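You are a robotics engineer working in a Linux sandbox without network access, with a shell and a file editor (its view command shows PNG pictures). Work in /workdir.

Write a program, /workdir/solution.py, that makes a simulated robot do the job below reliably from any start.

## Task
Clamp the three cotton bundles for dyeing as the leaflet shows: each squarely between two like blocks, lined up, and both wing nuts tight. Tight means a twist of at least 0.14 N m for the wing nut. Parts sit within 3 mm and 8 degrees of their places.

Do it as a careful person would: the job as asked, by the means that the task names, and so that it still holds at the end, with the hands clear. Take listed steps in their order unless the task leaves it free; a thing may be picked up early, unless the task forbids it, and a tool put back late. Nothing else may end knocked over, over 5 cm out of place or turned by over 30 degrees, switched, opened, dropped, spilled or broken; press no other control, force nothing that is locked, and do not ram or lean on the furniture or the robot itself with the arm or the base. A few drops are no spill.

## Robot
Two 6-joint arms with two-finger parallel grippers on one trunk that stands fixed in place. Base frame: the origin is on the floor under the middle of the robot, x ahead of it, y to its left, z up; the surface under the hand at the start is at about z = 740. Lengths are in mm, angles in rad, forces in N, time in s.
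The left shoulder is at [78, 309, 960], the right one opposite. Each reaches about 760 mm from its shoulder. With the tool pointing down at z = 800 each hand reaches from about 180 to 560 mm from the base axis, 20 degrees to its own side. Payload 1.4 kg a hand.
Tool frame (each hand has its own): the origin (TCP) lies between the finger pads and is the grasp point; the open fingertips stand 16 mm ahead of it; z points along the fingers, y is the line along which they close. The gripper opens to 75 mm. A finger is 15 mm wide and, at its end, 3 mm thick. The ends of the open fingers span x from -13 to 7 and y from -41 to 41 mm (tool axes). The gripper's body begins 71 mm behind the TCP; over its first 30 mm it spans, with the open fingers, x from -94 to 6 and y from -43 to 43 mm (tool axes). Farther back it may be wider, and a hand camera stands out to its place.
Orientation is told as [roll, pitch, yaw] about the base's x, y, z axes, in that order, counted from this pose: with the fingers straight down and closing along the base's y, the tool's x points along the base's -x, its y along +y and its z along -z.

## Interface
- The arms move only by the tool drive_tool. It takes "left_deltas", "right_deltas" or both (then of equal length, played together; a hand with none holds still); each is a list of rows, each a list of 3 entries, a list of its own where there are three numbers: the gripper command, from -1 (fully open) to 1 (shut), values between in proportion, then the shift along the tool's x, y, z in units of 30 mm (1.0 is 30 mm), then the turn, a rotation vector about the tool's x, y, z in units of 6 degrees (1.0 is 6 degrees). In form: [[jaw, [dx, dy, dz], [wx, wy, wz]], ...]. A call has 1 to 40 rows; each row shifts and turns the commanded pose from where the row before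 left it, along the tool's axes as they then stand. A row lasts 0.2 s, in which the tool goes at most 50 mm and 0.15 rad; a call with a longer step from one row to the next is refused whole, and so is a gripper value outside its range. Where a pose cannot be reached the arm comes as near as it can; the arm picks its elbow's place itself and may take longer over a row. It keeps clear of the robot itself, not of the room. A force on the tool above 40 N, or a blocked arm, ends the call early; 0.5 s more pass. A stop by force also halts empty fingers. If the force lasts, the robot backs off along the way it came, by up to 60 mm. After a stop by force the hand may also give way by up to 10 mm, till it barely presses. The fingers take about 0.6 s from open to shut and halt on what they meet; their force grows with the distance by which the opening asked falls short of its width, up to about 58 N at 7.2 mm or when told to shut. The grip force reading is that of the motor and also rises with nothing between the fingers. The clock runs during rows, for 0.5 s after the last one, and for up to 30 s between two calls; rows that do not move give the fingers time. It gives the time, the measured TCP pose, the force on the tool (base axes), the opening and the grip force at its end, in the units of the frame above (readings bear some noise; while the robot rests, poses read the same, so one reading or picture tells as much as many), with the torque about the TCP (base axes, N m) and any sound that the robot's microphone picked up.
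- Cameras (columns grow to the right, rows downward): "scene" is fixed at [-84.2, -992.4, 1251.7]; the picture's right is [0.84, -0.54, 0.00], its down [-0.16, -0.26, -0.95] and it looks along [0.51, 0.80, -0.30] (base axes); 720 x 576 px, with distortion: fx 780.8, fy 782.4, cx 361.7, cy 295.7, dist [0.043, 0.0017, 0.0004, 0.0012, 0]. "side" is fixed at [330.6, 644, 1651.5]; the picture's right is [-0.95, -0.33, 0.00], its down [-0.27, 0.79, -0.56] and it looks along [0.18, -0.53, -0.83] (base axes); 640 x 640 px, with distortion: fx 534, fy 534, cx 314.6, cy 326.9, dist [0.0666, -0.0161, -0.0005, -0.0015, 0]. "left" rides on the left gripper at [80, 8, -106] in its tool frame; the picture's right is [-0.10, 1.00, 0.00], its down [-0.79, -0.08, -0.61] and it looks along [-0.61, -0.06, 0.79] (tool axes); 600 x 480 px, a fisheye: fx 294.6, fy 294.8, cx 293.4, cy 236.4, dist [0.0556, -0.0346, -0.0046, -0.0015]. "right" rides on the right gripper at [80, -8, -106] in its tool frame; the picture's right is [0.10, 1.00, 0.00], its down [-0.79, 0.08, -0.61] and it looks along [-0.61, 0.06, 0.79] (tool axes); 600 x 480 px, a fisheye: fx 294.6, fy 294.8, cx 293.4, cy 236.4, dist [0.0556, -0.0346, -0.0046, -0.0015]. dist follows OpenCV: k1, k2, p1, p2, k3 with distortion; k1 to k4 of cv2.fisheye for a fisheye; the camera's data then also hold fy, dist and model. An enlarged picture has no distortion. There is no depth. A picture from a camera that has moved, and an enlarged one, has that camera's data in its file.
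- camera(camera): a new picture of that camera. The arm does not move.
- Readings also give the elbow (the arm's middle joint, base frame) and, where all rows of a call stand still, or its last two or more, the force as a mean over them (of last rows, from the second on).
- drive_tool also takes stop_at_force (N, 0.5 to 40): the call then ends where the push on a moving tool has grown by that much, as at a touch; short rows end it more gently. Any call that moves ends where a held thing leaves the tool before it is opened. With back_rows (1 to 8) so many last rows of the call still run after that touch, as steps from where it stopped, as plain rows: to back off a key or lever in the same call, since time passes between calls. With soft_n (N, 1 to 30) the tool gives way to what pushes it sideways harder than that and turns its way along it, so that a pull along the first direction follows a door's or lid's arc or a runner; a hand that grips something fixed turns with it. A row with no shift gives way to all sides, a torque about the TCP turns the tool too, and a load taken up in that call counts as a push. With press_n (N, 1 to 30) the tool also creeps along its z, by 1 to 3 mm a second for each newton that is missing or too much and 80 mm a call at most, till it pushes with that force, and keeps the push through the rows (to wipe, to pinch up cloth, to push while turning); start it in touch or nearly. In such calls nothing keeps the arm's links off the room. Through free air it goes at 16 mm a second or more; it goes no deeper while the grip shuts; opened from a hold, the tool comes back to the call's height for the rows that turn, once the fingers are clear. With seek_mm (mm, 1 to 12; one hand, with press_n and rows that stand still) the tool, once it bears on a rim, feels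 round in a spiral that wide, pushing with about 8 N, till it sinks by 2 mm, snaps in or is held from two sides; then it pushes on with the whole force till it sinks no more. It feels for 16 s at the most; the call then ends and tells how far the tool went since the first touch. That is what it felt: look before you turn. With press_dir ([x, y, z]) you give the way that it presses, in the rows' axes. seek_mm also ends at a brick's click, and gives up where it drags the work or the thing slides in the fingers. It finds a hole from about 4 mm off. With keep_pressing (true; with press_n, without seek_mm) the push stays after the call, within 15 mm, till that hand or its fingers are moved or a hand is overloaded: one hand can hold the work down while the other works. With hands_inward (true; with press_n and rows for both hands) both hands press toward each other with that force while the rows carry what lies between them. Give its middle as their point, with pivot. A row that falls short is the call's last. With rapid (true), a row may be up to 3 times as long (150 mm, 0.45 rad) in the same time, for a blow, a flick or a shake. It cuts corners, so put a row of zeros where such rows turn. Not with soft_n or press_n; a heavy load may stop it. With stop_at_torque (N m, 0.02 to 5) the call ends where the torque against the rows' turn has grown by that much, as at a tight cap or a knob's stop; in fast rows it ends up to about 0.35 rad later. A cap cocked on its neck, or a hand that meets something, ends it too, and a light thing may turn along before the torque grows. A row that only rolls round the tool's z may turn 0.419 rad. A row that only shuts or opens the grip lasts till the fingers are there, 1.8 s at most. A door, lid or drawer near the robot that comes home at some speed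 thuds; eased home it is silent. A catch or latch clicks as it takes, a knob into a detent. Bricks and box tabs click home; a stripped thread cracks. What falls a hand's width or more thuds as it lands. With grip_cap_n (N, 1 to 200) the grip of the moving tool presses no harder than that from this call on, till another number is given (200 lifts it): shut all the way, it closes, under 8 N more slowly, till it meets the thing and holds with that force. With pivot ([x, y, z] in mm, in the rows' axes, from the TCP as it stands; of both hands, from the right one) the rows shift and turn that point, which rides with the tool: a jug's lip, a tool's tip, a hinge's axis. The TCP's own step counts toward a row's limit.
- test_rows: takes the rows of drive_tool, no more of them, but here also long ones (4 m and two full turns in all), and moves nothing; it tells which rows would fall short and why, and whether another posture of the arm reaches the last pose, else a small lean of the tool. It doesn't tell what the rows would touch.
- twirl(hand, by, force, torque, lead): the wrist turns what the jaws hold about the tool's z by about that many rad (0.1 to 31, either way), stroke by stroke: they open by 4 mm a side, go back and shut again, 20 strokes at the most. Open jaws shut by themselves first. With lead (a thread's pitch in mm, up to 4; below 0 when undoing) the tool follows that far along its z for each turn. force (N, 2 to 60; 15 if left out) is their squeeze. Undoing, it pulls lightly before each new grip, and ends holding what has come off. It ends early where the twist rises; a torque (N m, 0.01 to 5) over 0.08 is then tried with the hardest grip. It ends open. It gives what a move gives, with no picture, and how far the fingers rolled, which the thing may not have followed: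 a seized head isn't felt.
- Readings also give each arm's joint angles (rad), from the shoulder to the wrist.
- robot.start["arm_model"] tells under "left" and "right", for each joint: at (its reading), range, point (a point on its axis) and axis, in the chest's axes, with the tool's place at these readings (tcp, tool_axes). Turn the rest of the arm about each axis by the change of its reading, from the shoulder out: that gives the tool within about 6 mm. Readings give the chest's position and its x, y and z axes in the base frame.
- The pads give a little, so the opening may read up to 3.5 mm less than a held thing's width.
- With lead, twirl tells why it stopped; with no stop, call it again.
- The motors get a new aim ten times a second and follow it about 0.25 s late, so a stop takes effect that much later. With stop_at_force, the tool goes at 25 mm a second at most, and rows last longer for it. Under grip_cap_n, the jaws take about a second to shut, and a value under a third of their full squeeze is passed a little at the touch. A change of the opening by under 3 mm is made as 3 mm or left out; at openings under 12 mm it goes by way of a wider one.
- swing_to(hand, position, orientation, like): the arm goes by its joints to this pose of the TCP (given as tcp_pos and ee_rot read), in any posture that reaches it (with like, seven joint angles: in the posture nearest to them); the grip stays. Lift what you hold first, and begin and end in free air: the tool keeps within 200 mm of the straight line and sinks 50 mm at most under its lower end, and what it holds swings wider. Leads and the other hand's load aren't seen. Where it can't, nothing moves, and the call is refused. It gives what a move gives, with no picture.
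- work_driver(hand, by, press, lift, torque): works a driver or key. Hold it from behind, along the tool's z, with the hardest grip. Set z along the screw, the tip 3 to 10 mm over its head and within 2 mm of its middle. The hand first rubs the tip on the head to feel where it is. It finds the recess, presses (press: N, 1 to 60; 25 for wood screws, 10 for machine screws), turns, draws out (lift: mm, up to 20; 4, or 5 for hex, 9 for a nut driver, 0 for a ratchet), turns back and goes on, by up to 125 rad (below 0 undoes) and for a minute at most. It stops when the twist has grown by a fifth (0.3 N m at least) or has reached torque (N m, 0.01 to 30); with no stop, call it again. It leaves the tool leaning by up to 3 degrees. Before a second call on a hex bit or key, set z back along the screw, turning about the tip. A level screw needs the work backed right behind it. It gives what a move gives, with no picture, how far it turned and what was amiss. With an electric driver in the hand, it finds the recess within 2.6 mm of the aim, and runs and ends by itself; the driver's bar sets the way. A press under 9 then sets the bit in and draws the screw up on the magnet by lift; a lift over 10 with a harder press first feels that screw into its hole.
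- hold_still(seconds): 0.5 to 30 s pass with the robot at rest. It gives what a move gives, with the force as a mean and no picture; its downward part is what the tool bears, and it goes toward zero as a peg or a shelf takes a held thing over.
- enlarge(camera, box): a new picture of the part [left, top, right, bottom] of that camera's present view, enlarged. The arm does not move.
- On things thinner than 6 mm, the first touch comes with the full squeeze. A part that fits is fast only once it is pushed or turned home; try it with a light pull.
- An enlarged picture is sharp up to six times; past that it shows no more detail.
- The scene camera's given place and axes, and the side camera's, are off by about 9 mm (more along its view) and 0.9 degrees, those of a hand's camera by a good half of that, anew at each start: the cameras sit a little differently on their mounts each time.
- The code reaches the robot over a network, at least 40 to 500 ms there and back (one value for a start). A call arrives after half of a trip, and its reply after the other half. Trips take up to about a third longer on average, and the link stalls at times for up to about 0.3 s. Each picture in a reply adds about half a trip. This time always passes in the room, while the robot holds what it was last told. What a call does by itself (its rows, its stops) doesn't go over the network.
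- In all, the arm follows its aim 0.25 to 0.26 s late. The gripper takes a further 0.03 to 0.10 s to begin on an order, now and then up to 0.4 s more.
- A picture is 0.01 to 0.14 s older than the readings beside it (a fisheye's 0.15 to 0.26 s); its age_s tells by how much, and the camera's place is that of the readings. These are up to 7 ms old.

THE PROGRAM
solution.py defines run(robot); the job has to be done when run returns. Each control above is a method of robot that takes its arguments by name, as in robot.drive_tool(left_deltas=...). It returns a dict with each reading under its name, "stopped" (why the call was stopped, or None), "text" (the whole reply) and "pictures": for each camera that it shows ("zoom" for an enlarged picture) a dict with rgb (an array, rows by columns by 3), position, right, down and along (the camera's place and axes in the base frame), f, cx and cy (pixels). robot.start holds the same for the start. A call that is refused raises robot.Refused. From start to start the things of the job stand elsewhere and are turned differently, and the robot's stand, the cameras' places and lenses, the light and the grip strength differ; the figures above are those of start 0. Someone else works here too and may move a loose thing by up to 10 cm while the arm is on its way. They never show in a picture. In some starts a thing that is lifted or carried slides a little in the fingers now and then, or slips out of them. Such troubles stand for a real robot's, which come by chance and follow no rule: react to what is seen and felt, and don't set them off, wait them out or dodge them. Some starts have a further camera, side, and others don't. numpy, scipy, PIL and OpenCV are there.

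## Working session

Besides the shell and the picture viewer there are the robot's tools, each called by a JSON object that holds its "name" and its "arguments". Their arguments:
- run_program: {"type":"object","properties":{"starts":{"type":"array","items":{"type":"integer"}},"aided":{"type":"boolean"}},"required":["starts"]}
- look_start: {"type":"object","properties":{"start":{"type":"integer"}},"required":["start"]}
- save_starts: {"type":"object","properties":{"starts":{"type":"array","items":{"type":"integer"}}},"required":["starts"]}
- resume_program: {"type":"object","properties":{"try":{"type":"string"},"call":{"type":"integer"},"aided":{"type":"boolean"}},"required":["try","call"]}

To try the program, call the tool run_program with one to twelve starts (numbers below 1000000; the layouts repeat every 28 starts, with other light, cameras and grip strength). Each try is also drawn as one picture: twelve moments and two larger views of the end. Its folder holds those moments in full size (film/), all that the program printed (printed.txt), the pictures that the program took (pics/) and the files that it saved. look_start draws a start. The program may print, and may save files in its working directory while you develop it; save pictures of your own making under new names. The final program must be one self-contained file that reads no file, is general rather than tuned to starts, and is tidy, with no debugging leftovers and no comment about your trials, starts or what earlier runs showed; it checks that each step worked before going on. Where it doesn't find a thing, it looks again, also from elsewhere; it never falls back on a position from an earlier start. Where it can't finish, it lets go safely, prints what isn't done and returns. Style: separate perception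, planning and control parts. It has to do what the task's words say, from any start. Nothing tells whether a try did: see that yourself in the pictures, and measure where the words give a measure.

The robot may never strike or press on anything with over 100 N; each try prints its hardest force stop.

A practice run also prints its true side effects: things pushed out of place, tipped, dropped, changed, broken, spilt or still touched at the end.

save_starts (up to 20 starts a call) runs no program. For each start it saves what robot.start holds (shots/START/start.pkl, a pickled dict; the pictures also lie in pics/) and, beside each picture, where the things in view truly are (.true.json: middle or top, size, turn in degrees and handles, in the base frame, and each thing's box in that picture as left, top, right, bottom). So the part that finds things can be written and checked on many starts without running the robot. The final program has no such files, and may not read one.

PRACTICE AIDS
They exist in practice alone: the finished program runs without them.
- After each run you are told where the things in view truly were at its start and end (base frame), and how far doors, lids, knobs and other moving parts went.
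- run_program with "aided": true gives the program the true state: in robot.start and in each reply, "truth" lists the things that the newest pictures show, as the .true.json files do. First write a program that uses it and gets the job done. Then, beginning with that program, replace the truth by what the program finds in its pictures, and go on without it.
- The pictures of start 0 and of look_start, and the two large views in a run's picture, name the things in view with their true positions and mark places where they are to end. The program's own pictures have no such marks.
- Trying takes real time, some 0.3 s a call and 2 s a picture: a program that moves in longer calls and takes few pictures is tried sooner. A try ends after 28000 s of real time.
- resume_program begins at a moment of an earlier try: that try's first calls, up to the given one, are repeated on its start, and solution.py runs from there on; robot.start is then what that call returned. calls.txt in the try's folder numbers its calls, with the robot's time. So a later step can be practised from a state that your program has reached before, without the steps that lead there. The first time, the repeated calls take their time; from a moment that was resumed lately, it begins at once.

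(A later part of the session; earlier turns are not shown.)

View /workdir/m.png

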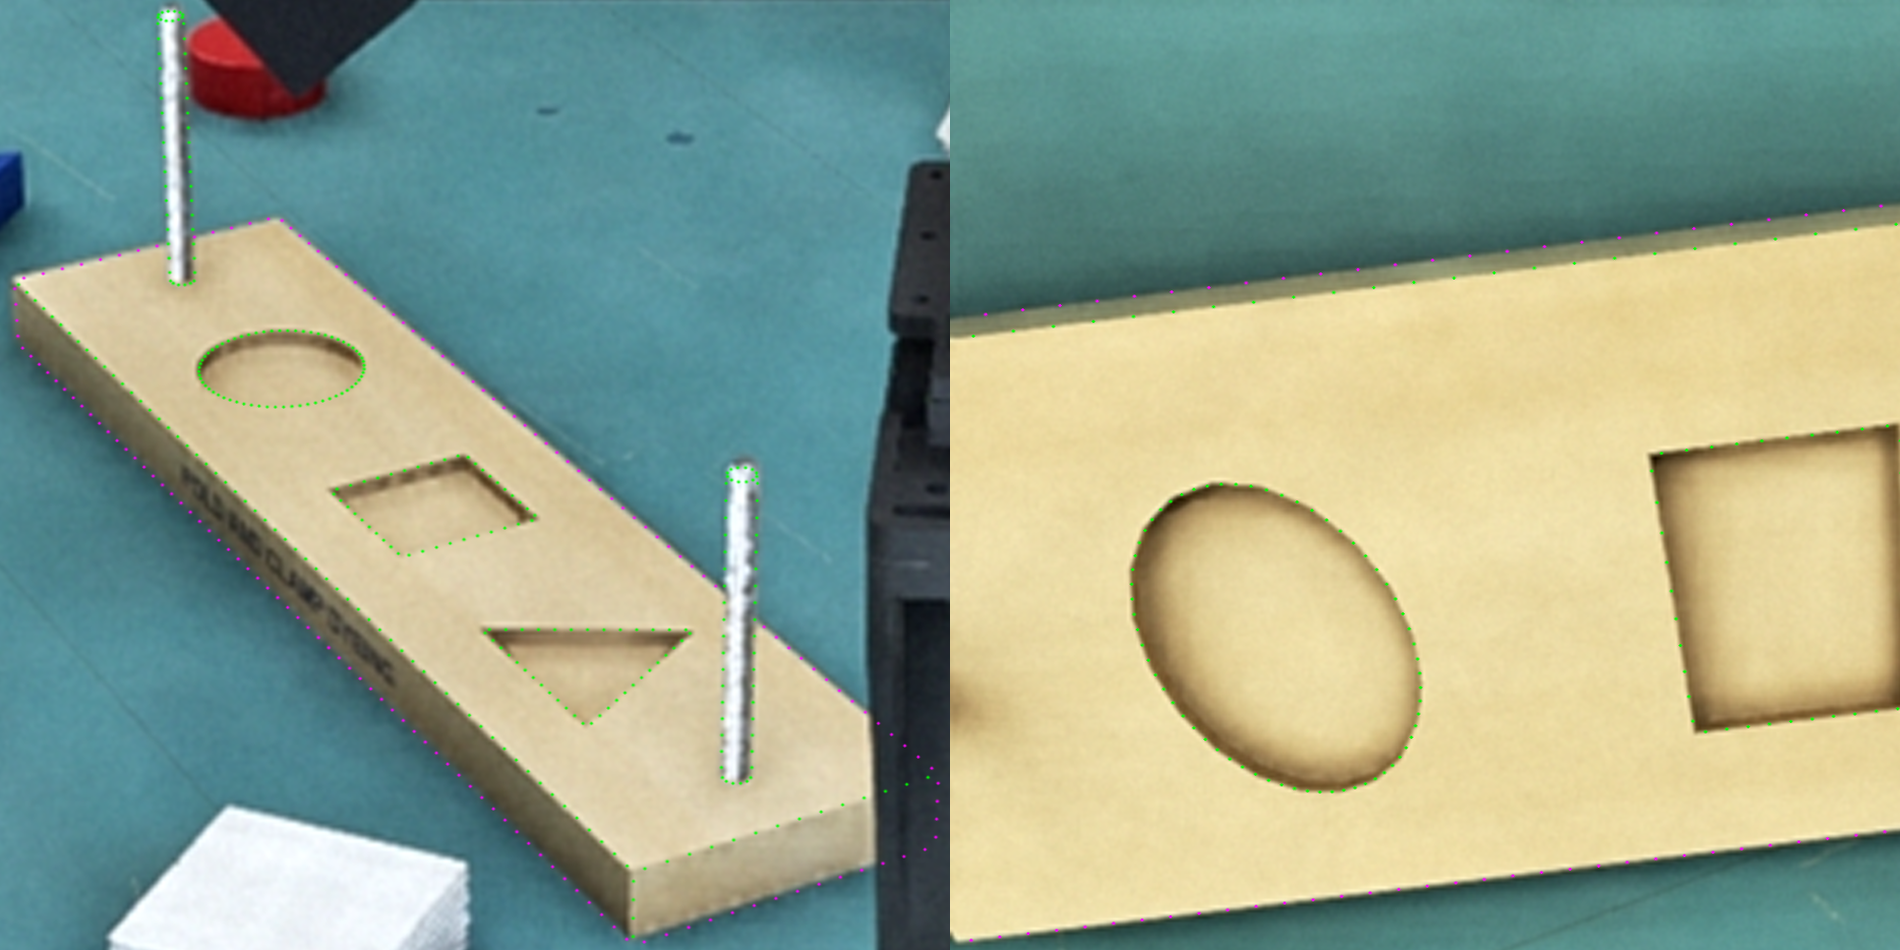

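```bash
cd /workdir && ls -la . dev runs shots | head -120
```

```text
.:
total 10788
drwxr-xr-x  7 agent agent    4096 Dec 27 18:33 .
drwxr-xr-x 22 root  root     4096 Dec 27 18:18 ..
drwxr-xr-x  2 agent agent    4096 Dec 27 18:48 dev
-rw-r--r--  1 agent agent     743 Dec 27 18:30 dump.py
-rw-r--r--  1 agent agent    1210 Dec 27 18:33 layouts.py
-rw-r--r--  1 agent agent 1427640 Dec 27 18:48 m.png
-rw-r--r--  1 agent agent 4134259 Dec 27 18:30 m_scene.png
-rw-r--r--  1 agent agent 5434650 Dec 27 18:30 m_side.png
drwxr-xr-x  2 agent agent    4096 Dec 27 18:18 pics
drwxr-xr-x  8 agent agent    4096 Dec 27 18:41 runs
drwxr-xr-x 34 agent agent    4096 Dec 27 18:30 shots
-rw-r--r--  1 agent agent    3471 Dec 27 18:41 solution.py
drwxr-xr-x  3 agent agent    4096 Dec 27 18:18 start0

dev:
total 111976
drwxr-xr-x 2 agent agent      4096 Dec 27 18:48 .
drwxr-xr-x 7 agent agent      4096 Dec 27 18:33 ..
-rw-r--r-- 1 agent agent 114564588 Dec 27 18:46 cal.pkl
-rw-r--r-- 1 agent agent      2109 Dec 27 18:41 common.py
-rw-r--r-- 1 agent agent       823 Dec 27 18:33 e1.py
-rw-r--r-- 1 agent agent      1965 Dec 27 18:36 e2.py
-rw-r--r-- 1 agent agent      1362 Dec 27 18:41 e3.py
-rw-r--r-- 1 agent agent       210 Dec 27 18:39 g1.py
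-rw-r--r-- 1 agent agent      1703 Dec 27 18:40 g2.py
-rw-r--r-- 1 agent agent      1212 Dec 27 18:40 g3.py
-rw-r--r-- 1 agent agent      1082 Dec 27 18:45 g4.py
-rw-r--r-- 1 agent agent      1680 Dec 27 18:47 g5.py
-rw-r--r-- 1 agent agent      1735 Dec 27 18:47 g6.py
-rw-r--r-- 1 agent agent       586 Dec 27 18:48 g7.py
-rw-r--r-- 1 agent agent      1425 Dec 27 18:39 kin.py
-rw-r--r-- 1 agent agent      1076 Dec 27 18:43 lib.py
-rw-r--r-- 1 agent agent       668 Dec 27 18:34 mont.py
-rw-r--r-- 1 agent agent      2482 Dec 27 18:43 p0_geometry.py
-rw-r--r-- 1 agent agent      6116 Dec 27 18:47 p1_shapes.py
-rw-r--r-- 1 agent agent      9967 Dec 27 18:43 p2_vision.py
-rw-r--r-- 1 agent agent      1903 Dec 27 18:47 p3_arm.py
-rw-r--r-- 1 agent agent      2591 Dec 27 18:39 v0.py

runs:
total 32
drwxr-xr-x 8 agent agent 4096 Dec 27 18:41 .
drwxr-xr-x 7 agent agent 4096 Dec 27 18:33 ..
drwxr-xr-x 4 agent agent 4096 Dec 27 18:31 003_start0
drwxr-xr-x 4 agent agent 4096 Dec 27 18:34 004_start0
drwxr-xr-x 4 agent agent 4096 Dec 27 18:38 005_start0
drwxr-xr-x 4 agent agent 4096 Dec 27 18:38 005_start22
drwxr-xr-x 4 agent agent 4096 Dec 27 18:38 005_start7
drwxr-xr-x 4 agent agent 4096 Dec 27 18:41 006_start14

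shots:
total 136
drwxr-xr-x 34 agent agent 4096 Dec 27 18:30 .
drwxr-xr-x  7 agent agent 4096 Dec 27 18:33 ..
drwxr-xr-x  3 agent agent 4096 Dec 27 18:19 0
drwxr-xr-x  3 agent agent 4096 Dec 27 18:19 1
drwxr-xr-x  3 agent agent 4096 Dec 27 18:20 10
drwxr-xr-x  3 agent agent 4096 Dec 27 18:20 11
drwxr-xr-x  3 agent agent 4096 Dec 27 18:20 12
drwxr-xr-x  3 agent agent 4096 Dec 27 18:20 13
drwxr-xr-x  3 agent agent 4096 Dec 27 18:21 14
drwxr-xr-x  3 agent agent 4096 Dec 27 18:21 15
drwxr-xr-x  3 agent agent 4096 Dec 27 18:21 16
drwxr-xr-x  3 agent agent 4096 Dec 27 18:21 17
drwxr-xr-x  3 agent agent 4096 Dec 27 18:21 18
drwxr-xr-x  3 agent agent 4096 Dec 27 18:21 19
drwxr-xr-x  3 agent agent 4096 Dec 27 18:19 2
drwxr-xr-x  3 agent agent 4096 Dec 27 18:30 20
drwxr-xr-x  3 agent agent 4096 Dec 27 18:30 21
drwxr-xr-x  3 agent agent 4096 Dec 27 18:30 22
drwxr-xr-x  3 agent agent 4096 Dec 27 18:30 23
drwxr-xr-x  3 agent agent 4096 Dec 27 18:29 24
drwxr-xr-x  3 agent agent 4096 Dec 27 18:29 25
drwxr-xr-x  3 agent agent 4096 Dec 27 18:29 26
drwxr-xr-x  3 agent agent 4096 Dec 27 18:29 27
drwxr-xr-x  3 agent agent 4096 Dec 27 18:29 28
drwxr-xr-x  3 agent agent 4096 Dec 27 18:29 29
drwxr-xr-x  3 agent agent 4096 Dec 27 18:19 3
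drwxr-xr-x  3 agent agent 4096 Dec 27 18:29 30
drwxr-xr-x  3 agent agent 4096 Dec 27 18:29 31
drwxr-xr-x  3 agent agent 4096 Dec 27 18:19 4
drwxr-xr-x  3 agent agent 4096 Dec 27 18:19 5
drwxr-xr-x  3 agent agent 4096 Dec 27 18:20 6
drwxr-xr-x  3 agent agent 4096 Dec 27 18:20 7
drwxr-xr-x  3 agent agent 4096 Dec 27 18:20 8
drwxr-xr-x  3 agent agent 4096 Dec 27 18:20 9
```

```bash
cd /workdir/dev && cat p0_geometry.py p1_shapes.py p2_vision.py p3_arm.py
```

```text
"""Clamp three cotton bundles between like resist blocks, as the dye clamp's leaflet shows.

The file has five parts: geometry, shapes of the parts, perception, planning and control,
and the job itself.  Lengths are in mm, angles in rad; a pose is a 4 x 4 matrix.
"""
import itertools
import math
from dataclasses import dataclass, field

import cv2
import numpy as np
from scipy.ndimage import gaussian_filter1d
from scipy.spatial import ConvexHull
from scipy.spatial.transform import Rotation

# ======================================================================================
# Geometry
# ======================================================================================

TABLE_Z = 740.0
DEG = math.pi / 180
FINGERS_DOWN = np.diag([-1.0, 1.0, -1.0])


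def rotation(vector):
    return cv2.Rodrigues(np.asarray(vector, float))[0]


def rotation_vector(matrix):
    return Rotation.from_matrix(matrix).as_rotvec()


def pose(rot=None, position=(0, 0, 0)):
    out = np.eye(4)
    if rot is not None:
        out[:3, :3] = rot
    out[:3, 3] = position
    return out


def shift(x=0.0, y=0.0, z=0.0):
    return pose(None, (x, y, z))


def turn(x=0.0, y=0.0, z=0.0):
    return pose(rotation((x, y, z)))


def level_pose(x, y, z, yaw):
    return pose(rotation((0, 0, yaw)), (x, y, z))


def tool_pose(position, yaw, pitch=0.0):
    """The tool heading along yaw, its fingers raised forward from straight down by pitch."""
    return pose(rotation((0, 0, yaw)) @ rotation((0, -pitch, 0)) @ FINGERS_DOWN, position)


def inverse(t):
    return pose(t[:3, :3].T, -t[:3, :3].T @ t[:3, 3])


def apply(t, points):
    return np.asarray(points, float) @ t[:3, :3].T + t[:3, 3]


def twist_pose(twist):
    return pose(rotation(twist[3:]), twist[:3])


def twist_between(a, b):
    """The shift and turn, in a's axes, that lead from pose a to pose b."""
    step = inverse(a) @ b
    return np.r_[step[:3, 3], rotation_vector(step[:3, :3])]


def blend(a, b, share):
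    return a @ twist_pose(twist_between(a, b) * share)


def yaw_of(t):
    return math.atan2(t[1, 0], t[0, 0])


def tilt_of(t):
    return math.acos(min(1.0, abs(t[2, 2])))


def wrap(angle, period=2 * math.pi):
    return (angle + period / 2) % period - period / 2


def heading(yaw):
    return np.array([math.cos(yaw), math.sin(yaw), 0.0])


def length(vector):
    return float(np.linalg.norm(vector))


def unit(vectors):
    return vectors / (np.linalg.norm(vectors, axis=-1, keepdims=True) + 1e-12)


# ======================================================================================
# Shapes
# ======================================================================================

class Solid:
    """A convex body with sample points along its edges."""

    def __init__(self, vertices, spacing=2.5):
        self.vertices = np.asarray(vertices, float)
        hull = ConvexHull(self.vertices)
        self.planes = np.unique(hull.equations.round(5), axis=0)
        points, tangents, normals = [], [], []
        for face, (corners, neighbours) in enumerate(zip(hull.simplices, hull.neighbors)):
            for k, other in enumerate(neighbours):
                pair = hull.equations[[face, other], :3]
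                if other < face or pair[0] @ pair[1] > 0.99999:
                    continue
                a, b = self.vertices[np.delete(corners, k)]
                count = max(1, round(length(b - a) / spacing))
                points += [a + (b - a) * (i + 0.5) / count for i in range(count)]
                tangents += [unit(b - a)] * count
                normals += [pair] * count
        self.points, self.tangents, self.normals = map(np.array, (points, tangents, normals))
        self.sharp = (self.normals[:, 0] * self.normals[:, 1]).sum(1) < 0.6

    def depth(self, points):
        """How far the points lie inside; negative outside."""
        return -(points @ self.planes[:, :3].T + self.planes[:, 3]).max(-1)

    def hides(self, eye, points, margin=-0.2):
        """Which of the lines of sight from the eye to the points pass through the body."""
        at_eye = self.planes[:, :3] @ eye + self.planes[:, 3] - margin
        slope = (points - eye) @ self.planes[:, :3].T
        cross = -at_eye / np.where(np.abs(slope) < 1e-9, 1e-9, slope)
        enter = np.where(slope < 0, cross, 0).max(1)
        leave = np.where(slope >= 0, cross, 1).min(1)
        return enter < np.minimum(leave, 1)


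def polygon(corners, radius, centre=(0, 0), phase=0.0):
    angles = phase + np.arange(corners) * 2 * math.pi / corners
    return np.c_[np.cos(angles), np.sin(angles)] * radius + centre


def circle(radius, centre=(0, 0), corners=32):
    return polygon(corners, radius * (1 + 4 / corners ** 2), centre)


def rectangle(x, y):
    return np.array([(x, y), (-x, y), (-x, -y), (x, -y)]) / 2


def triangle(side, centre=(0, 0)):
    return polygon(3, side / math.sqrt(3), centre, math.pi / 2)


def prism(outline, bottom, top, spacing=2.5):
    return Solid([(*corner, z) for corner in outline for z in (bottom, top)], spacing)


def rim(outline, z, spacing=2.5):
    """Points and tangents along the rim of a recess in an upper face."""
    solid = prism(outline, z - 5, z, spacing)
    on_top = solid.points[:, 2] > z - 1e-6
    return solid.points[on_top], solid.tangents[on_top]


@dataclass
class Shape:
    """A kind of part.  Its origin is the middle of its underside."""
    name: str
    solids: list
    height: float
    symmetry: float                      # the least turn about z that leaves it alike; 0 for any
    rims: list = field(default_factory=list)
    coloured: int = 1                    # so many of the solids have the part's own colour

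    def edges(self, eye):
        """The edge points seen from the eye, their tangents, and outward ways on the outline."""
        points, tangents, outward = [], [], []
        for index, solid in enumerate(self.solids):
            facing = np.einsum('nk,nfk->nf', unit(eye - solid.points), solid.normals)
            outline = (facing > 0).sum(1) == 1
            seen = outline | (solid.sharp & (facing.min(1) > 0.08))
            points.append(solid.points[seen])
            tangents.append(solid.tangents[seen])
            outward.append((solid.normals.sum(1) * outline[:, None])[seen] * (index < self.coloured))
        for rim_points, rim_tangents in self.rims:
            points.append(rim_points)
            tangents.append(rim_tangents)
            outward.append(np.zeros_like(rim_points))
        points, tangents, outward = map(np.vstack, (points, tangents, outward))
        seen = np.ones(len(points), bool)
        if len(self.solids) > 1:
            seen = ~self.hides(eye, points)
        return points[seen], tangents[seen], outward[seen]

    def hides(self, eye, points, margin=-0.2):
        return np.any([solid.hides(eye, points, margin) for solid in self.solids], axis=0)

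    def depth(self, points):
        return np.max([solid.depth(points) for solid in self.solids], axis=0)

    @property
    def corners(self):
        return np.vstack([solid.vertices for solid in self.solids])

    @property
    def radius(self):
        return float(np.linalg.norm(self.corners[:, :2], axis=1).max())


BOARD_TOP, POCKET_FLOOR = 17.5, 14.0
STUD_X, STUD_TOP, STUD_RADIUS = 130.0, 87.5, 3.0
POCKET_X = {'round': -76.0, 'square': 0.0, 'triangle': 76.0}
WING_OUTLINE = [(5.5, 2.5), (12.0, 5.0), (18.0, 13.0), (18.0, 17.0), (15.5, 20.0), (11.5, 19.5), (5.5, 10.0)]

BASE = Shape(
    'base',
    [prism(rectangle(300, 72), 0, BOARD_TOP, 5)]
    + [prism(circle(STUD_RADIUS, (x, 0), 12), BOARD_TOP, STUD_TOP, 4) for x in (-STUD_X, STUD_X)],
    STUD_TOP, 2 * math.pi,
    [rim(circle(19.5, (POCKET_X['round'], 0)), BOARD_TOP),
     rim(rectangle(34.5, 34.5), BOARD_TOP, 3.5),
     rim(triangle(45.6, (POCKET_X['triangle'], -3.95)), BOARD_TOP, 3.5)])
BLOCKS = {
    'round': Shape('round', [prism(circle(19), 0, 16)], 16, 0.0),
    'square': Shape('square', [prism(rectangle(33, 33), 0, 16)], 16, math.pi / 2),
    'triangle': Shape('triangle', [prism(triangle(43.3), 0, 16)], 16, 2 * math.pi / 3)}
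BUNDLE = Shape('bundle', [prism(rectangle(52, 52), 0, 20, 3)], 20, math.pi / 2)
BAR = Shape('bar', [prism(rectangle(300, 40), 0, 12, 4)], 12, math.pi,
            [rim(circle(3.6, (x, 0), 16), 12) for x in (-STUD_X, STUD_X)])
NUT = Shape(
    'nut',
    [prism(circle(9.5), 0, 2.0), prism(circle(6.3, corners=24), 2.0, 10.0, 1.6)]
    + [Solid([(side * x, y, z) for x, z in WING_OUTLINE for y in (-1.6, 1.6)], 1.6) for side in (-1, 1)],
    20, math.pi, [rim(circle(3.0, corners=24), 10.0)], coloured=0)


# ======================================================================================
# Perception
# ======================================================================================

def ramp(value, low, high):
    return np.clip((value - low) / (high - low), 0, 1)


def colour_share(rgb, name):
    """How much each pixel looks like the named kind of part, or like the table (0 to 1)."""
    r, g, b = np.moveaxis(rgb, -1, 0)
    top = rgb.max(-1) + 8
    if name == 'table':
        return ramp((np.minimum(g, b) - r) / top, 0.08, 0.20) * ramp((b - g) / top, 0.36, 0.24)
    if name == 'round':
        return ramp((r - g) / top, 0.15, 0.45) * ramp((g - b) / (np.abs(r - b) + 8), 0.22, 0.12)
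    if name == 'square':
        return ramp((np.minimum(r, g) - b) / top, 0.28, 0.42) * ramp((r - g) / top, 0.32, 0.22)
    if name == 'triangle':
        return ramp((b - np.maximum(r, g)) / top, 0.16, 0.34)
    if name == 'bundle':
        return ramp((top - 8 - rgb.min(-1)) / top, 0.22, 0.10) * ramp(top, 70, 110)
    if name == 'bar':
        return ramp((r - g) / top, 0.03, 0.18) * ramp((g - b) / (np.abs(r - b) + 4), 0.03, 0.13)
    if name == 'base':
        return ramp((r - g) / top, -0.14, -0.04) * ramp(top, 50, 80)
    return 1 - colour_share(rgb, 'table')


def sample(image, uv):
    uv = np.ascontiguousarray(uv, np.float32)
    return cv2.remap(image, uv[..., 0], uv[..., 1], cv2.INTER_LINEAR, borderMode=cv2.BORDER_REPLICATE)


class View:
    """A picture with its lens.  Whatever stands in `screens` hides the things behind it."""

    def __init__(self, picture):
        self.rgb = np.asarray(picture['rgb'], np.float32)
        self.focal = np.array([picture['f'], picture.get('fy', picture['f'])])
        self.centre = np.array([picture['cx'], picture['cy']])
        self.fisheye = picture['dist'] if picture.get('model') == 'fisheye' else None
        self.size = np.array(self.rgb.shape[1::-1])
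        axes = np.column_stack([picture['right'], picture['down'], picture['along']])
        self.pose = pose(Rotation.from_matrix(axes).as_matrix(), picture['position'])
        self.screens = []                # (shape, pose in the camera's frame, margin)
        self._shares = {}

    def _fisheye_radius(self, angle):
        return angle * np.polyval([*self.fisheye[::-1], 1.0], angle * angle)

    def pixels(self, points):
        """Pixels of points given in the camera's frame."""
        if self.fisheye is None:
            return points[..., :2] / np.maximum(points[..., 2:], 1e-3) * self.focal + self.centre
        radius = np.hypot(points[..., 0], points[..., 1]) + 1e-9
        angle = np.minimum(np.arctan2(radius, points[..., 2]), 1.25)
        return points[..., :2] * (self._fisheye_radius(angle) / radius)[..., None] * self.focal + self.centre

    def rays(self, uv):
        flat = (np.asarray(uv, float) - self.centre) / self.focal
        if self.fisheye is None:
            return unit(np.concatenate([flat, np.ones_like(flat[..., :1])], -1))
        angles = np.linspace(0, 1.25, 200)
        angle = np.interp(np.linalg.norm(flat, axis=-1), self._fisheye_radius(angles), angles)
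        return np.concatenate([unit(flat) * np.sin(angle)[..., None], np.cos(angle)[..., None]], -1)

    def shows(self, points, border=4):
        """Which of the points in the camera's frame lie in the picture and are not hidden."""
        uv = self.pixels(points)
        seen = ((uv >= border) & (uv < self.size - border)).all(1) & (unit(points)[:, 2] > 0.5)
        for shape, place, margin in self.screens:
            back = inverse(place)
            seen &= ~shape.hides(back[:3, 3], apply(back, points), margin)
        return seen

    def share(self, name):
        if name not in self._shares:
            self._shares[name] = colour_share(cv2.GaussianBlur(self.rgb, (0, 0), 0.8), name)
        return self._shares[name]


@dataclass
class Edges:
    """The edge points of a shape that a view shows; normals point outward on the outline."""
    points: np.ndarray
    uv: np.ndarray
    normals: np.ndarray
    outline: np.ndarray
    shown: float                         # their share of all the edges that face the camera


def project_edges(view, shape, place):
    points, tangents, outward = shape.edges(inverse(place)[:3, 3])
    seen = view.shows(apply(place, points))
    points, tangents, outward = points[seen], tangents[seen], outward[seen]
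    uv = view.pixels(apply(place, points))
    along = unit(view.pixels(apply(place, points + 0.1 * tangents)) - uv)
    normals = along[:, ::-1] * (1, -1)
    side = ((view.pixels(apply(place, points + 0.1 * outward)) - uv) * normals).sum(1)
    normals[side < 0] *= -1
    return Edges(points, uv, normals, outward.any(1), float(seen.mean()))


def edge_strength(view, uv, normals, offsets):
    """The rate of the colour's change along each normal, at evenly spaced offsets."""
    line = uv[:, None] + normals[:, None] * offsets[:, None]
    along = (normals[:, ::-1] * (1, -1))[:, None]
    profile = sum(sample(view.rgb, line + k * along) for k in (-1.2, 0, 1.2)) / 3
    step = offsets[1] - offsets[0]
    slope = gaussian_filter1d(profile, 0.8 / step, axis=1, order=1) / step
    return np.linalg.norm(slope, axis=2) * np.sqrt(150 / (profile.max(2) + 25))


def find_edges(view, shape, edges, reach):
    """The offset along its normal to the picture's edge for each edge point, and its weight."""
    offsets = np.arange(-reach - 2, reach + 2.01, 0.5)
    strength = edge_strength(view, edges.uv, edges.normals, offsets)
    peaks = (strength >= np.roll(strength, 1, 1)) & (strength > np.roll(strength, -1, 1))
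    peaks &= np.abs(offsets) <= reach
    merit = np.minimum(strength, 12 + 0.25 * strength) * peaks
    if edges.outline.any():
        line = edges.uv[:, None] + edges.normals[:, None] * offsets[:, None]
        inner, outer = (sample(view.share(shape.name), line + k * edges.normals[:, None]) for k in (-2.5, 2.5))
        merit *= np.where(edges.outline[:, None], 0.3 + np.clip(inner - outer, -0.25, 0.7), 1)
    best = np.argmax(merit * np.exp(-(offsets / reach) ** 2), axis=1).clip(1, len(offsets) - 2)
    rows = np.arange(len(best))
    a, b, c = (strength[rows, best + k] for k in (-1, 0, 1))
    fine = np.clip(0.5 * (a - c) / np.minimum(a - 2 * b + c, -1e-6), -1, 1)
    return offsets[best] + 0.5 * fine, ramp(merit[rows, best], 1.5, 8)


@dataclass
class Fit:
    place: np.ndarray                    # the shape's pose in the camera's frame
    support: float                       # the share of its edge points that lie on an edge
    shown: float
    information: np.ndarray              # of a small twist in the shape's own frame


def edge_jacobian(view, edges, place):
    uv = view.pixels(apply(place, edges.points))
    slopes = np.stack([((view.pixels(apply(place, edges.points + 0.05 * axis)) - uv) * edges.normals).sum(1)
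                       for axis in np.eye(3)], 1) / 0.05
    return uv, np.hstack([slopes, np.cross(edges.points, slopes)])


def refine(view, shape, place, spread, anchor=None, reaches=(6, 4, 2.5, 2)):
    """Fit the shape's edges to the picture's; `spread` is the doubt about `anchor`, in its axes."""
    anchor = place if anchor is None else anchor
    prior = np.diag(1 / np.square(spread))
    for reach in reaches:
        edges = project_edges(view, shape, place)
        if len(edges.uv) < 12:
            return Fit(place, 0.0, edges.shown, prior * 0)
        offsets, weights = find_edges(view, shape, edges, reach)
        targets = edges.uv + offsets[:, None] * edges.normals
        for scale in (0.6 * reach, 0.3 * reach, 0.25 * reach):
            uv, jacobian = edge_jacobian(view, edges, place)
            misses = ((targets - uv) * edges.normals).sum(1)
            weighted = jacobian * (weights / (1 + (misses / scale) ** 2))[:, None]
            information = weighted.T @ jacobian
            step = np.linalg.solve(information + prior, weighted.T @ misses + prior @ twist_between(place, anchor))
            place = place @ twist_pose(step)
    close = np.exp(-(misses / (1.0 + view.focal[0] / 1500)) ** 2)
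    return Fit(place, float(np.mean(weights * close)), edges.shown, information)


def slide_to_match(view, shape, place, reach):
    """Slide the shape across the picture by up to `reach` pixels; gives the best score and pose."""
    edges = project_edges(view, shape, place)
    if len(edges.uv) < 12:
        return -1.0, place
    some = slice(None, None, max(1, len(edges.uv) // 110))
    uv, normals, outline = edges.uv[some], edges.normals[some], edges.outline[some]
    step = max(1.0, reach / 20)
    grid = np.arange(-reach, reach + 0.01, step)
    slides = np.stack(np.meshgrid(grid, grid), -1).reshape(-1, 2)
    at = uv[:, None] + slides
    gap = (1.0 + step) * normals[:, None]
    across = np.linalg.norm(sample(view.rgb, at + gap) - sample(view.rgb, at - gap), axis=2)
    gap = gap[..., ::-1] * (1, -1)
    along = np.linalg.norm(sample(view.rgb, at + gap) - sample(view.rgb, at - gap), axis=2)
    score = ramp(across - along, 4, 40).mean(0)
    if outline.any():
        at, gap = at[outline], (2.0 + step) * normals[outline, None]
        share = view.share(shape.name)
        score += (sample(share, at - gap) - sample(share, at + gap)).mean(0)
    score *= 1 - 0.1 * (slides ** 2).sum(1) / reach ** 2
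    best = int(np.argmax(score))
    middle = uv.mean(0)
    before, after = view.rays([middle, middle + slides[best]])
    distance = length(apply(place, edges.points).mean(0))
    return float(score[best]), shift(*(after - before) * distance) @ place


def match(view, shape, guesses, reach, spread, keep=3):
    """The best fit of the shape from several guesses of its pose in the camera's frame."""
    slid = sorted((slide_to_match(view, shape, guess, reach) for guess in guesses), key=lambda s: -s[0])
    fits = [refine(view, shape, place, spread) for _, place in slid[:keep]]
    return max(fits, key=lambda fit: fit.support)


# ======================================================================================
# The arms: kinematics and what their readings leave out
# ======================================================================================

MOUNTS = {'left': np.array([60.0, 300.0, 960.0]), 'right': np.array([60.0, -300.0, 960.0])}
SHOULDER_OUT, UPPER_ARM, FOREARM, WRIST_LINK = 20.0, 264.0, 252.2, 74.0
WRIST_IN_TOOL = np.array([-44.0, 0.0, -166.3])


def arm_joints(hand, tool):
    """Joint angles for a tool pose, or None beyond the arm's length.

    They are: azimuth, upper arm from upright, bend of elbow, bend of wrist, lean, roll.
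    """
    x, y, z = apply(tool, WRIST_IN_TOOL) - MOUNTS[hand]
    azimuth = math.atan2(y, x)
    local = rotation((0, 0, -azimuth)) @ tool[:3, :3]
    lean = math.asin(max(-1.0, min(1.0, local[1, 2])))
    slope = math.atan2(local[0, 2], local[2, 2]) % (2 * math.pi)
    roll = math.atan2(-local[1, 0], local[1, 1])
    out = math.hypot(x, y) - SHOULDER_OUT - WRIST_LINK * math.sin(slope)
    up = z - WRIST_LINK * math.cos(slope)
    cosine = (out * out + up * up - UPPER_ARM ** 2 - FOREARM ** 2) / (2 * UPPER_ARM * FOREARM)
    if abs(cosine) > 1:
        return None
    elbow = math.acos(cosine)
    upper = math.atan2(out, up) - math.atan2(FOREARM * math.sin(elbow), UPPER_ARM + FOREARM * cosine)
    return np.array([azimuth, upper, elbow, slope - upper - elbow, lean, roll])


def arm_frames(hand, joints):
    """The frames at the elbow, at the wrist's bend and at the TCP."""
    azimuth, upper, elbow, wrist, lean, roll = joints
    at_elbow = shift(*MOUNTS[hand]) @ turn(z=azimuth) @ shift(SHOULDER_OUT) @ turn(y=upper) @ shift(z=UPPER_ARM)
    at_wrist = at_elbow @ turn(y=elbow) @ shift(z=FOREARM)
    tool = at_wrist @ turn(y=wrist) @ shift(z=WRIST_LINK) @ turn(x=-lean) @ turn(z=-roll) @ shift(*-WRIST_IN_TOOL)
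    return at_elbow, at_wrist, tool
```

```bash
cd /workdir/dev && cat lib.py common.py g4.py g5.py g6.py; cat ../layouts.py
```

```text
import glob,os,pickle,sys
_d=os.path.dirname(os.path.abspath(__file__))
for _f in sorted(glob.glob(_d+'/p[0-9]_*.py')): exec(compile(open(_f).read(),_f,'exec'))
from mont import mont
sys.path.insert(0,'/workdir')
np.set_printoptions(precision=2,suppress=True,linewidth=200)
def overlay(view,items,S=2,crop=None):
    im=cv2.resize(view.rgb.astype(np.uint8),None,fx=S,fy=S,interpolation=cv2.INTER_CUBIC); allp=[]
    for shape,place in items:
        e=project_edges(view,shape,place); allp.append(e.uv)
        for p,o in zip(e.uv,e.outline): cv2.circle(im,tuple(int(round(x*16)) for x in (p+.5)*S-.5),14,(255,0,255) if o else (0,255,0),-1,cv2.LINE_AA,4)
    if crop and len(np.vstack(allp)):
        p=np.vstack(allp)*S; c=(p.min(0)+p.max(0))/2; r=(p.max(0)-p.min(0)).max()/2+crop
        im=cv2.getRectSubPix(im,(int(2*r),int(2*r)),tuple(c))
    return im
def true_pose(t): return level_pose(t['centre'][0],t['centre'][1],t['foot_top_z'][0],t['yaw']*DEG)
def reading_pose(r,h): return pose(Rotation.from_euler('xyz',r[h+'_ee_rot']).as_matrix()@FINGERS_DOWN,r[h+'_tcp_pos'])
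import numpy as np, pickle, math
from scipy.spatial.transform import Rotation as Rot
R0=np.diag([-1.,1,-1])
def rotv(v): return Rot.from_rotvec(v).as_matrix()
def logr(R): return Rot.from_matrix(R).as_rotvec()
def Rz(a): return rotv([0,0,a])
def Ry(a): return rotv([0,a,0])
def Rx(a): return rotv([a,0,0])
def pose(R,p):
    T=np.eye(4);T[:3,:3]=R;T[:3,3]=p;return T
def inv(T): return pose(T[:3,:3].T,-T[:3,:3].T@T[:3,3])
def from_reading(r,h): return pose(Rot.from_euler('xyz',r[h+'_ee_rot']).as_matrix()@R0,r[h+'_tcp_pos'])
def tool(p,yaw=0,pitch=0): return pose(Rz(yaw)@Ry(-pitch)@R0,p)
def rows_between(A,B,jaw,step=40,turn=0.12,n=None):
    w=logr(A[:3,:3].T@B[:3,:3]); d=B[:3,3]-A[:3,3]
    n=n or max(1,int(np.ceil(max(np.linalg.norm(d)/step,np.linalg.norm(w)/turn))))
    out=[]
    for i in range(n):
        R=A[:3,:3]@rotv(w*i/n)
        out.append([float(jaw),(R.T@d/n/30).tolist(),(w/n/np.radians(6)).tolist()])
    return out
class Bot:
    def __init__(s,robot):
        s.r=robot; s.last=robot.start; s.cmd={h:from_reading(robot.start,h) for h in('left','right')}; s.jaw={'left':-1,'right':-1}; s.log=[]
    def rec(s,kind,r,**k):
        s.log.append((kind,k,r)); 
        if 'left_tcp_pos' in r: s.last=r
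        return r
    def go(s,h,T,jaw=None,step=40,turn=0.12,n=None,wait=0,**kw):
        if jaw is not None: s.jaw[h]=jaw
        rows=rows_between(s.cmd[h],T,s.jaw[h],step,turn,n)+[[s.jaw[h],[0,0,0],[0,0,0]]]*wait
        r=s.r.drive_tool(**{h+'_deltas':rows},**kw); s.cmd[h]=T.copy()
        s.rec('go',r,h=h,T=T.copy())
        M=from_reading(r,h)
        s.p('go',h,'t',r['time'],'cmd',T[:3,3].round(1),'err',(M[:3,3]-T[:3,3]).round(1),np.degrees(logr(M[:3,:3]@T[:3,:3].T)).round(2),'F',r[h+'_force'],'w',r[h+'_grip_width'],r[h+'_gripper_force'],r['stopped'],list(r.get('pictures',{})))
        return r
    def p(s,*a): print(*a,file=open('log.txt','a'))
    def cam(s,c): return s.rec('cam',s.r.camera(camera=c),c=c)
    def zoom(s,c,box): return s.rec('zoom',s.r.enlarge(camera=c,box=[int(b) for b in box]),c=c,box=box)
    def save(s): pickle.dump(s.log,open('log.pkl','wb'))
from lib import *
out={}
ims=[]
SP=[30,30,30,.1,.1,.1]
for s in (0,7,22):
    L=pickle.load(open(f'/workdir/runs/005_start{s}/log.pkl','rb')); res=[]
    for i,(k,a,r) in enumerate(L[:98]):
        if k=='go': last=r; continue
        v=View(list(r['pictures'].values())[0])
        tb=[t for t in r['truth'] if 'base' in t['name']]
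        B=true_pose(tb[0]) if tb else B
        g=inverse(v.pose)@B if k=='cam' else f.place
        if k=='cam':
            gs=[g@turn(z=a*DEG) for a in(-9,-4.5,0,4.5,9)]
            sc,p=max((slide_to_match(v,BASE,g,50) for g in gs),key=lambda s:s[0])
        else: p=g
        f=refine(v,BASE,p,SP,reaches=(20,14,10,7,5,3,2,2))
        C=B@inverse(f.place)
        d=np.r_[C[:3,3]-v.pose[:3,3],rotation_vector(C[:3,:3]@v.pose[:3,:3].T)/DEG]
        res.append((k,list(r['pictures'].values())[0],f.place,f.support,B,last))
        if k=='zoom' and len(ims)<6 and s!=7 and len(res)%3==0: ims.append(overlay(v,[(BASE,f.place)]))
    print(s,np.array([r[3] for r in res]))
    out[s]=res
pickle.dump(out,open('cal.pkl','wb'))
mont(ims,cols=3,w=660)
from lib import *
out=pickle.load(open('cal.pkl','rb'))
names=['top','studx','studr','studtop','roundx','roundr','sq','trix','triy','tris','width','f','cx','cy']
def fields(P):
    x,y,z=P.T; F=np.zeros((11,len(P),3))
    stud=(abs(abs(x)-130)<4)&(abs(y)<4); inner=(abs(y)<30)&(abs(x)<110)
    rd=inner&(x<-40); sq=inner&(abs(x)<30); tr=inner&(x>40)
    F[0,abs(z-BOARD_TOP)<.01,2]=1
    F[1,stud,0]=np.sign(x[stud]); F[2,stud,:2]=unit(np.c_[x-130*np.sign(x),y])[stud]; F[3,z>STUD_TOP-.01,2]=1
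    F[4,rd,0]=1; F[5,rd,:2]=unit(np.c_[x+76,y])[rd]; F[6,sq,:2]=P[sq,:2]/34.4
    F[7,tr,0]=1;F[8,tr,1]=1;F[9,tr,:2]=(P[tr,:2]-[76,-3])/45.4; F[10,abs(abs(y)-36)<.01,1]=np.sign(y[abs(abs(y)-36)<.01])*.5
    return F
for s in (7,22,0):
  for kind in('zoom','cam'):
    data=[]
    for k,pic,place,sup,B,last in out[s][:30]:
        if k!=kind: continue
        v=View(pic); e=project_edges(v,BASE,place); o,w=find_edges(v,BASE,e,3)
        uv,J=edge_jacobian(v,e,place); F=fields(e.points)
        Jd=np.einsum('dnk,nk->nd',F,J[:,:3]); k=v.focal[0]/294.6
        Jc=np.c_[((uv-v.centre)*e.normals).sum(1)/100,e.normals*k]
        data.append((J,np.c_[Jd,Jc],o,w))
    n=len(data); A=np.zeros((sum(len(d[2]) for d in data),14+6*n)); r=0
    for i,(J,Jd,o,w) in enumerate(data): A[r:r+len(o),:14]=Jd; A[r:r+len(o),14+6*i:20+6*i]=J; r+=len(o)
    o=np.concatenate([d[2] for d in data]); w=np.concatenate([d[3] for d in data]); x=np.zeros(A.shape[1])
    for it in range(12):
        ww=w/(1+((o-A@x)/.5)**2); x=np.linalg.solve((A*ww[:,None]).T@A+1e-3*np.eye(len(x)),(A*ww[:,None]).T@o)
    print(s,kind,' '.join(f'{a}={b:.2f}' for a,b in zip(names,x)),'med',np.median(abs(o-A@x)).round(2))
from lib import *
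from scipy.optimize import least_squares
out=pickle.load(open('cal.pkl','rb'))
def loads(q):
    a1=q[1];a2=a1+q[2];a3=a2+q[3]
    t3=0.9*(0.074+0.07*math.cos(q[4]))*math.sin(a3); t2=t3+(1.3*.252+.8*.15)*math.sin(a2); t1=t2+(2.3*.264+1.3*.13)*math.sin(a1)
    return np.array([0,t1,t2,t3,0.9*.07*math.sin(q[4])*-math.cos(a3),0])
res={}
for s in (22,7,0):
    D=[]
    for k,pic,place,sup,B,last in out[s]:
        if k!='cam': continue
        v=View(pic); f=refine(v,BASE,place,[30,30,30,.1,.1,.1],reaches=(4,3,2,2)); M=reading_pose(last,'left'); q=arm_joints('left',M)
        D.append((q,inverse(M)@v.pose,f,B,M,last))
    if s==22: print(D[0][0],D[0][5]['left_joint angles'],abs(arm_frames('left',D[0][0])[2]-D[0][4]).max(),D[0][1])
    def model(x,q,cam,B):
        T=arm_frames('left',q+x[:6]+loads(q)*x[6:12])[2]
        return T@twist_pose(x[12:18])@cam, B@twist_pose([x[18],x[19],0,0,0,x[20]])
    sig=np.r_[[.1]*6,[.05]*4,.1,.1,[4]*3,[.008]*3,.3,.3,.004]
    def raw(x):
        o=[]
        for q,cam,f,B,M,l in D:
            C,B2=model(x,q,cam,B); o.append(twist_between(f.place,inverse(C)@B2))
        return np.array(o)
    def fun(x): return np.r_[(raw(x)/[1,1,1,.01,.006,.006]).ravel(),x/sig]
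    x=least_squares(fun,np.zeros(21),loss='soft_l1').x
    print(s,'off deg',x[:6]/DEG,'comp',x[6:12]/DEG,'mount',x[12:15],x[15:18]/DEG)
    r=raw(x); r[:,3:]/=DEG; print('rms',r.std(0))
    if s!=7:
      for i,((q,cam,f,B,M,l),rr) in enumerate(zip(D,r)):
        C,B2=model(x,q,cam,B); Tt=B2@inverse(f.place)@inverse(twist_pose(x[12:18])@cam); qt=arm_joints('left',Tt); Tm=C@inverse(twist_pose(x[12:18])@cam)
        if s==22: print(i,q/DEG,'dq',(qt-q-x[:6]-loads(q)*x[6:12])/DEG,'tcp',Tt[:3,3]-Tm[:3,3])
import json,glob,pickle,numpy as np
def truth(s):
    th={}
    for f in glob.glob(f'/workdir/shots/{s}/pics/*.true.json'):
        for t in json.load(open(f))['things']:
            th[(t['name'],tuple(t['centre']))]=t
    return list(th.values())
def start(s): return pickle.load(open(f'/workdir/shots/{s}/start.pkl','rb'))
if __name__=='__main__':
    S=set()
    for s in range(28):
        T=truth(s); st=start(s)
        S|=set((t['name'],tuple(t['size']),tuple(t['foot_top_z'])) for t in T)
        L=np.array(st['arm_model']['left']['point'][0][:2]);R=np.array(st['arm_model']['right']['point'][0][:2])
        d=lambda p:(int(np.linalg.norm(p[:2]-L)),int(np.linalg.norm(p[:2]-R)))
        b=[t for t in T if 'base' in t['name']][0]; c=np.array(b['centre'][:2]); u=np.array([np.cos(np.radians(b['yaw'])),np.sin(np.radians(b['yaw']))])
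        f=lambda n:[min(d(np.array(t['centre']))) for t in T if n in t['name']]
        print(s,L,'studs',d(c-130*u),d(c+130*u),'mid',d(c),'bar',[d(np.array(t['centre'])) for t in T if 'bar' in t['name']][0],'blk',max(f('block')),'bund',sorted(f('bundle')),'nut',f('nut'))
    print(S)
    for s in (0,5,9):
        m=start(s)['arm_model']['left']; print(m['range'])
```

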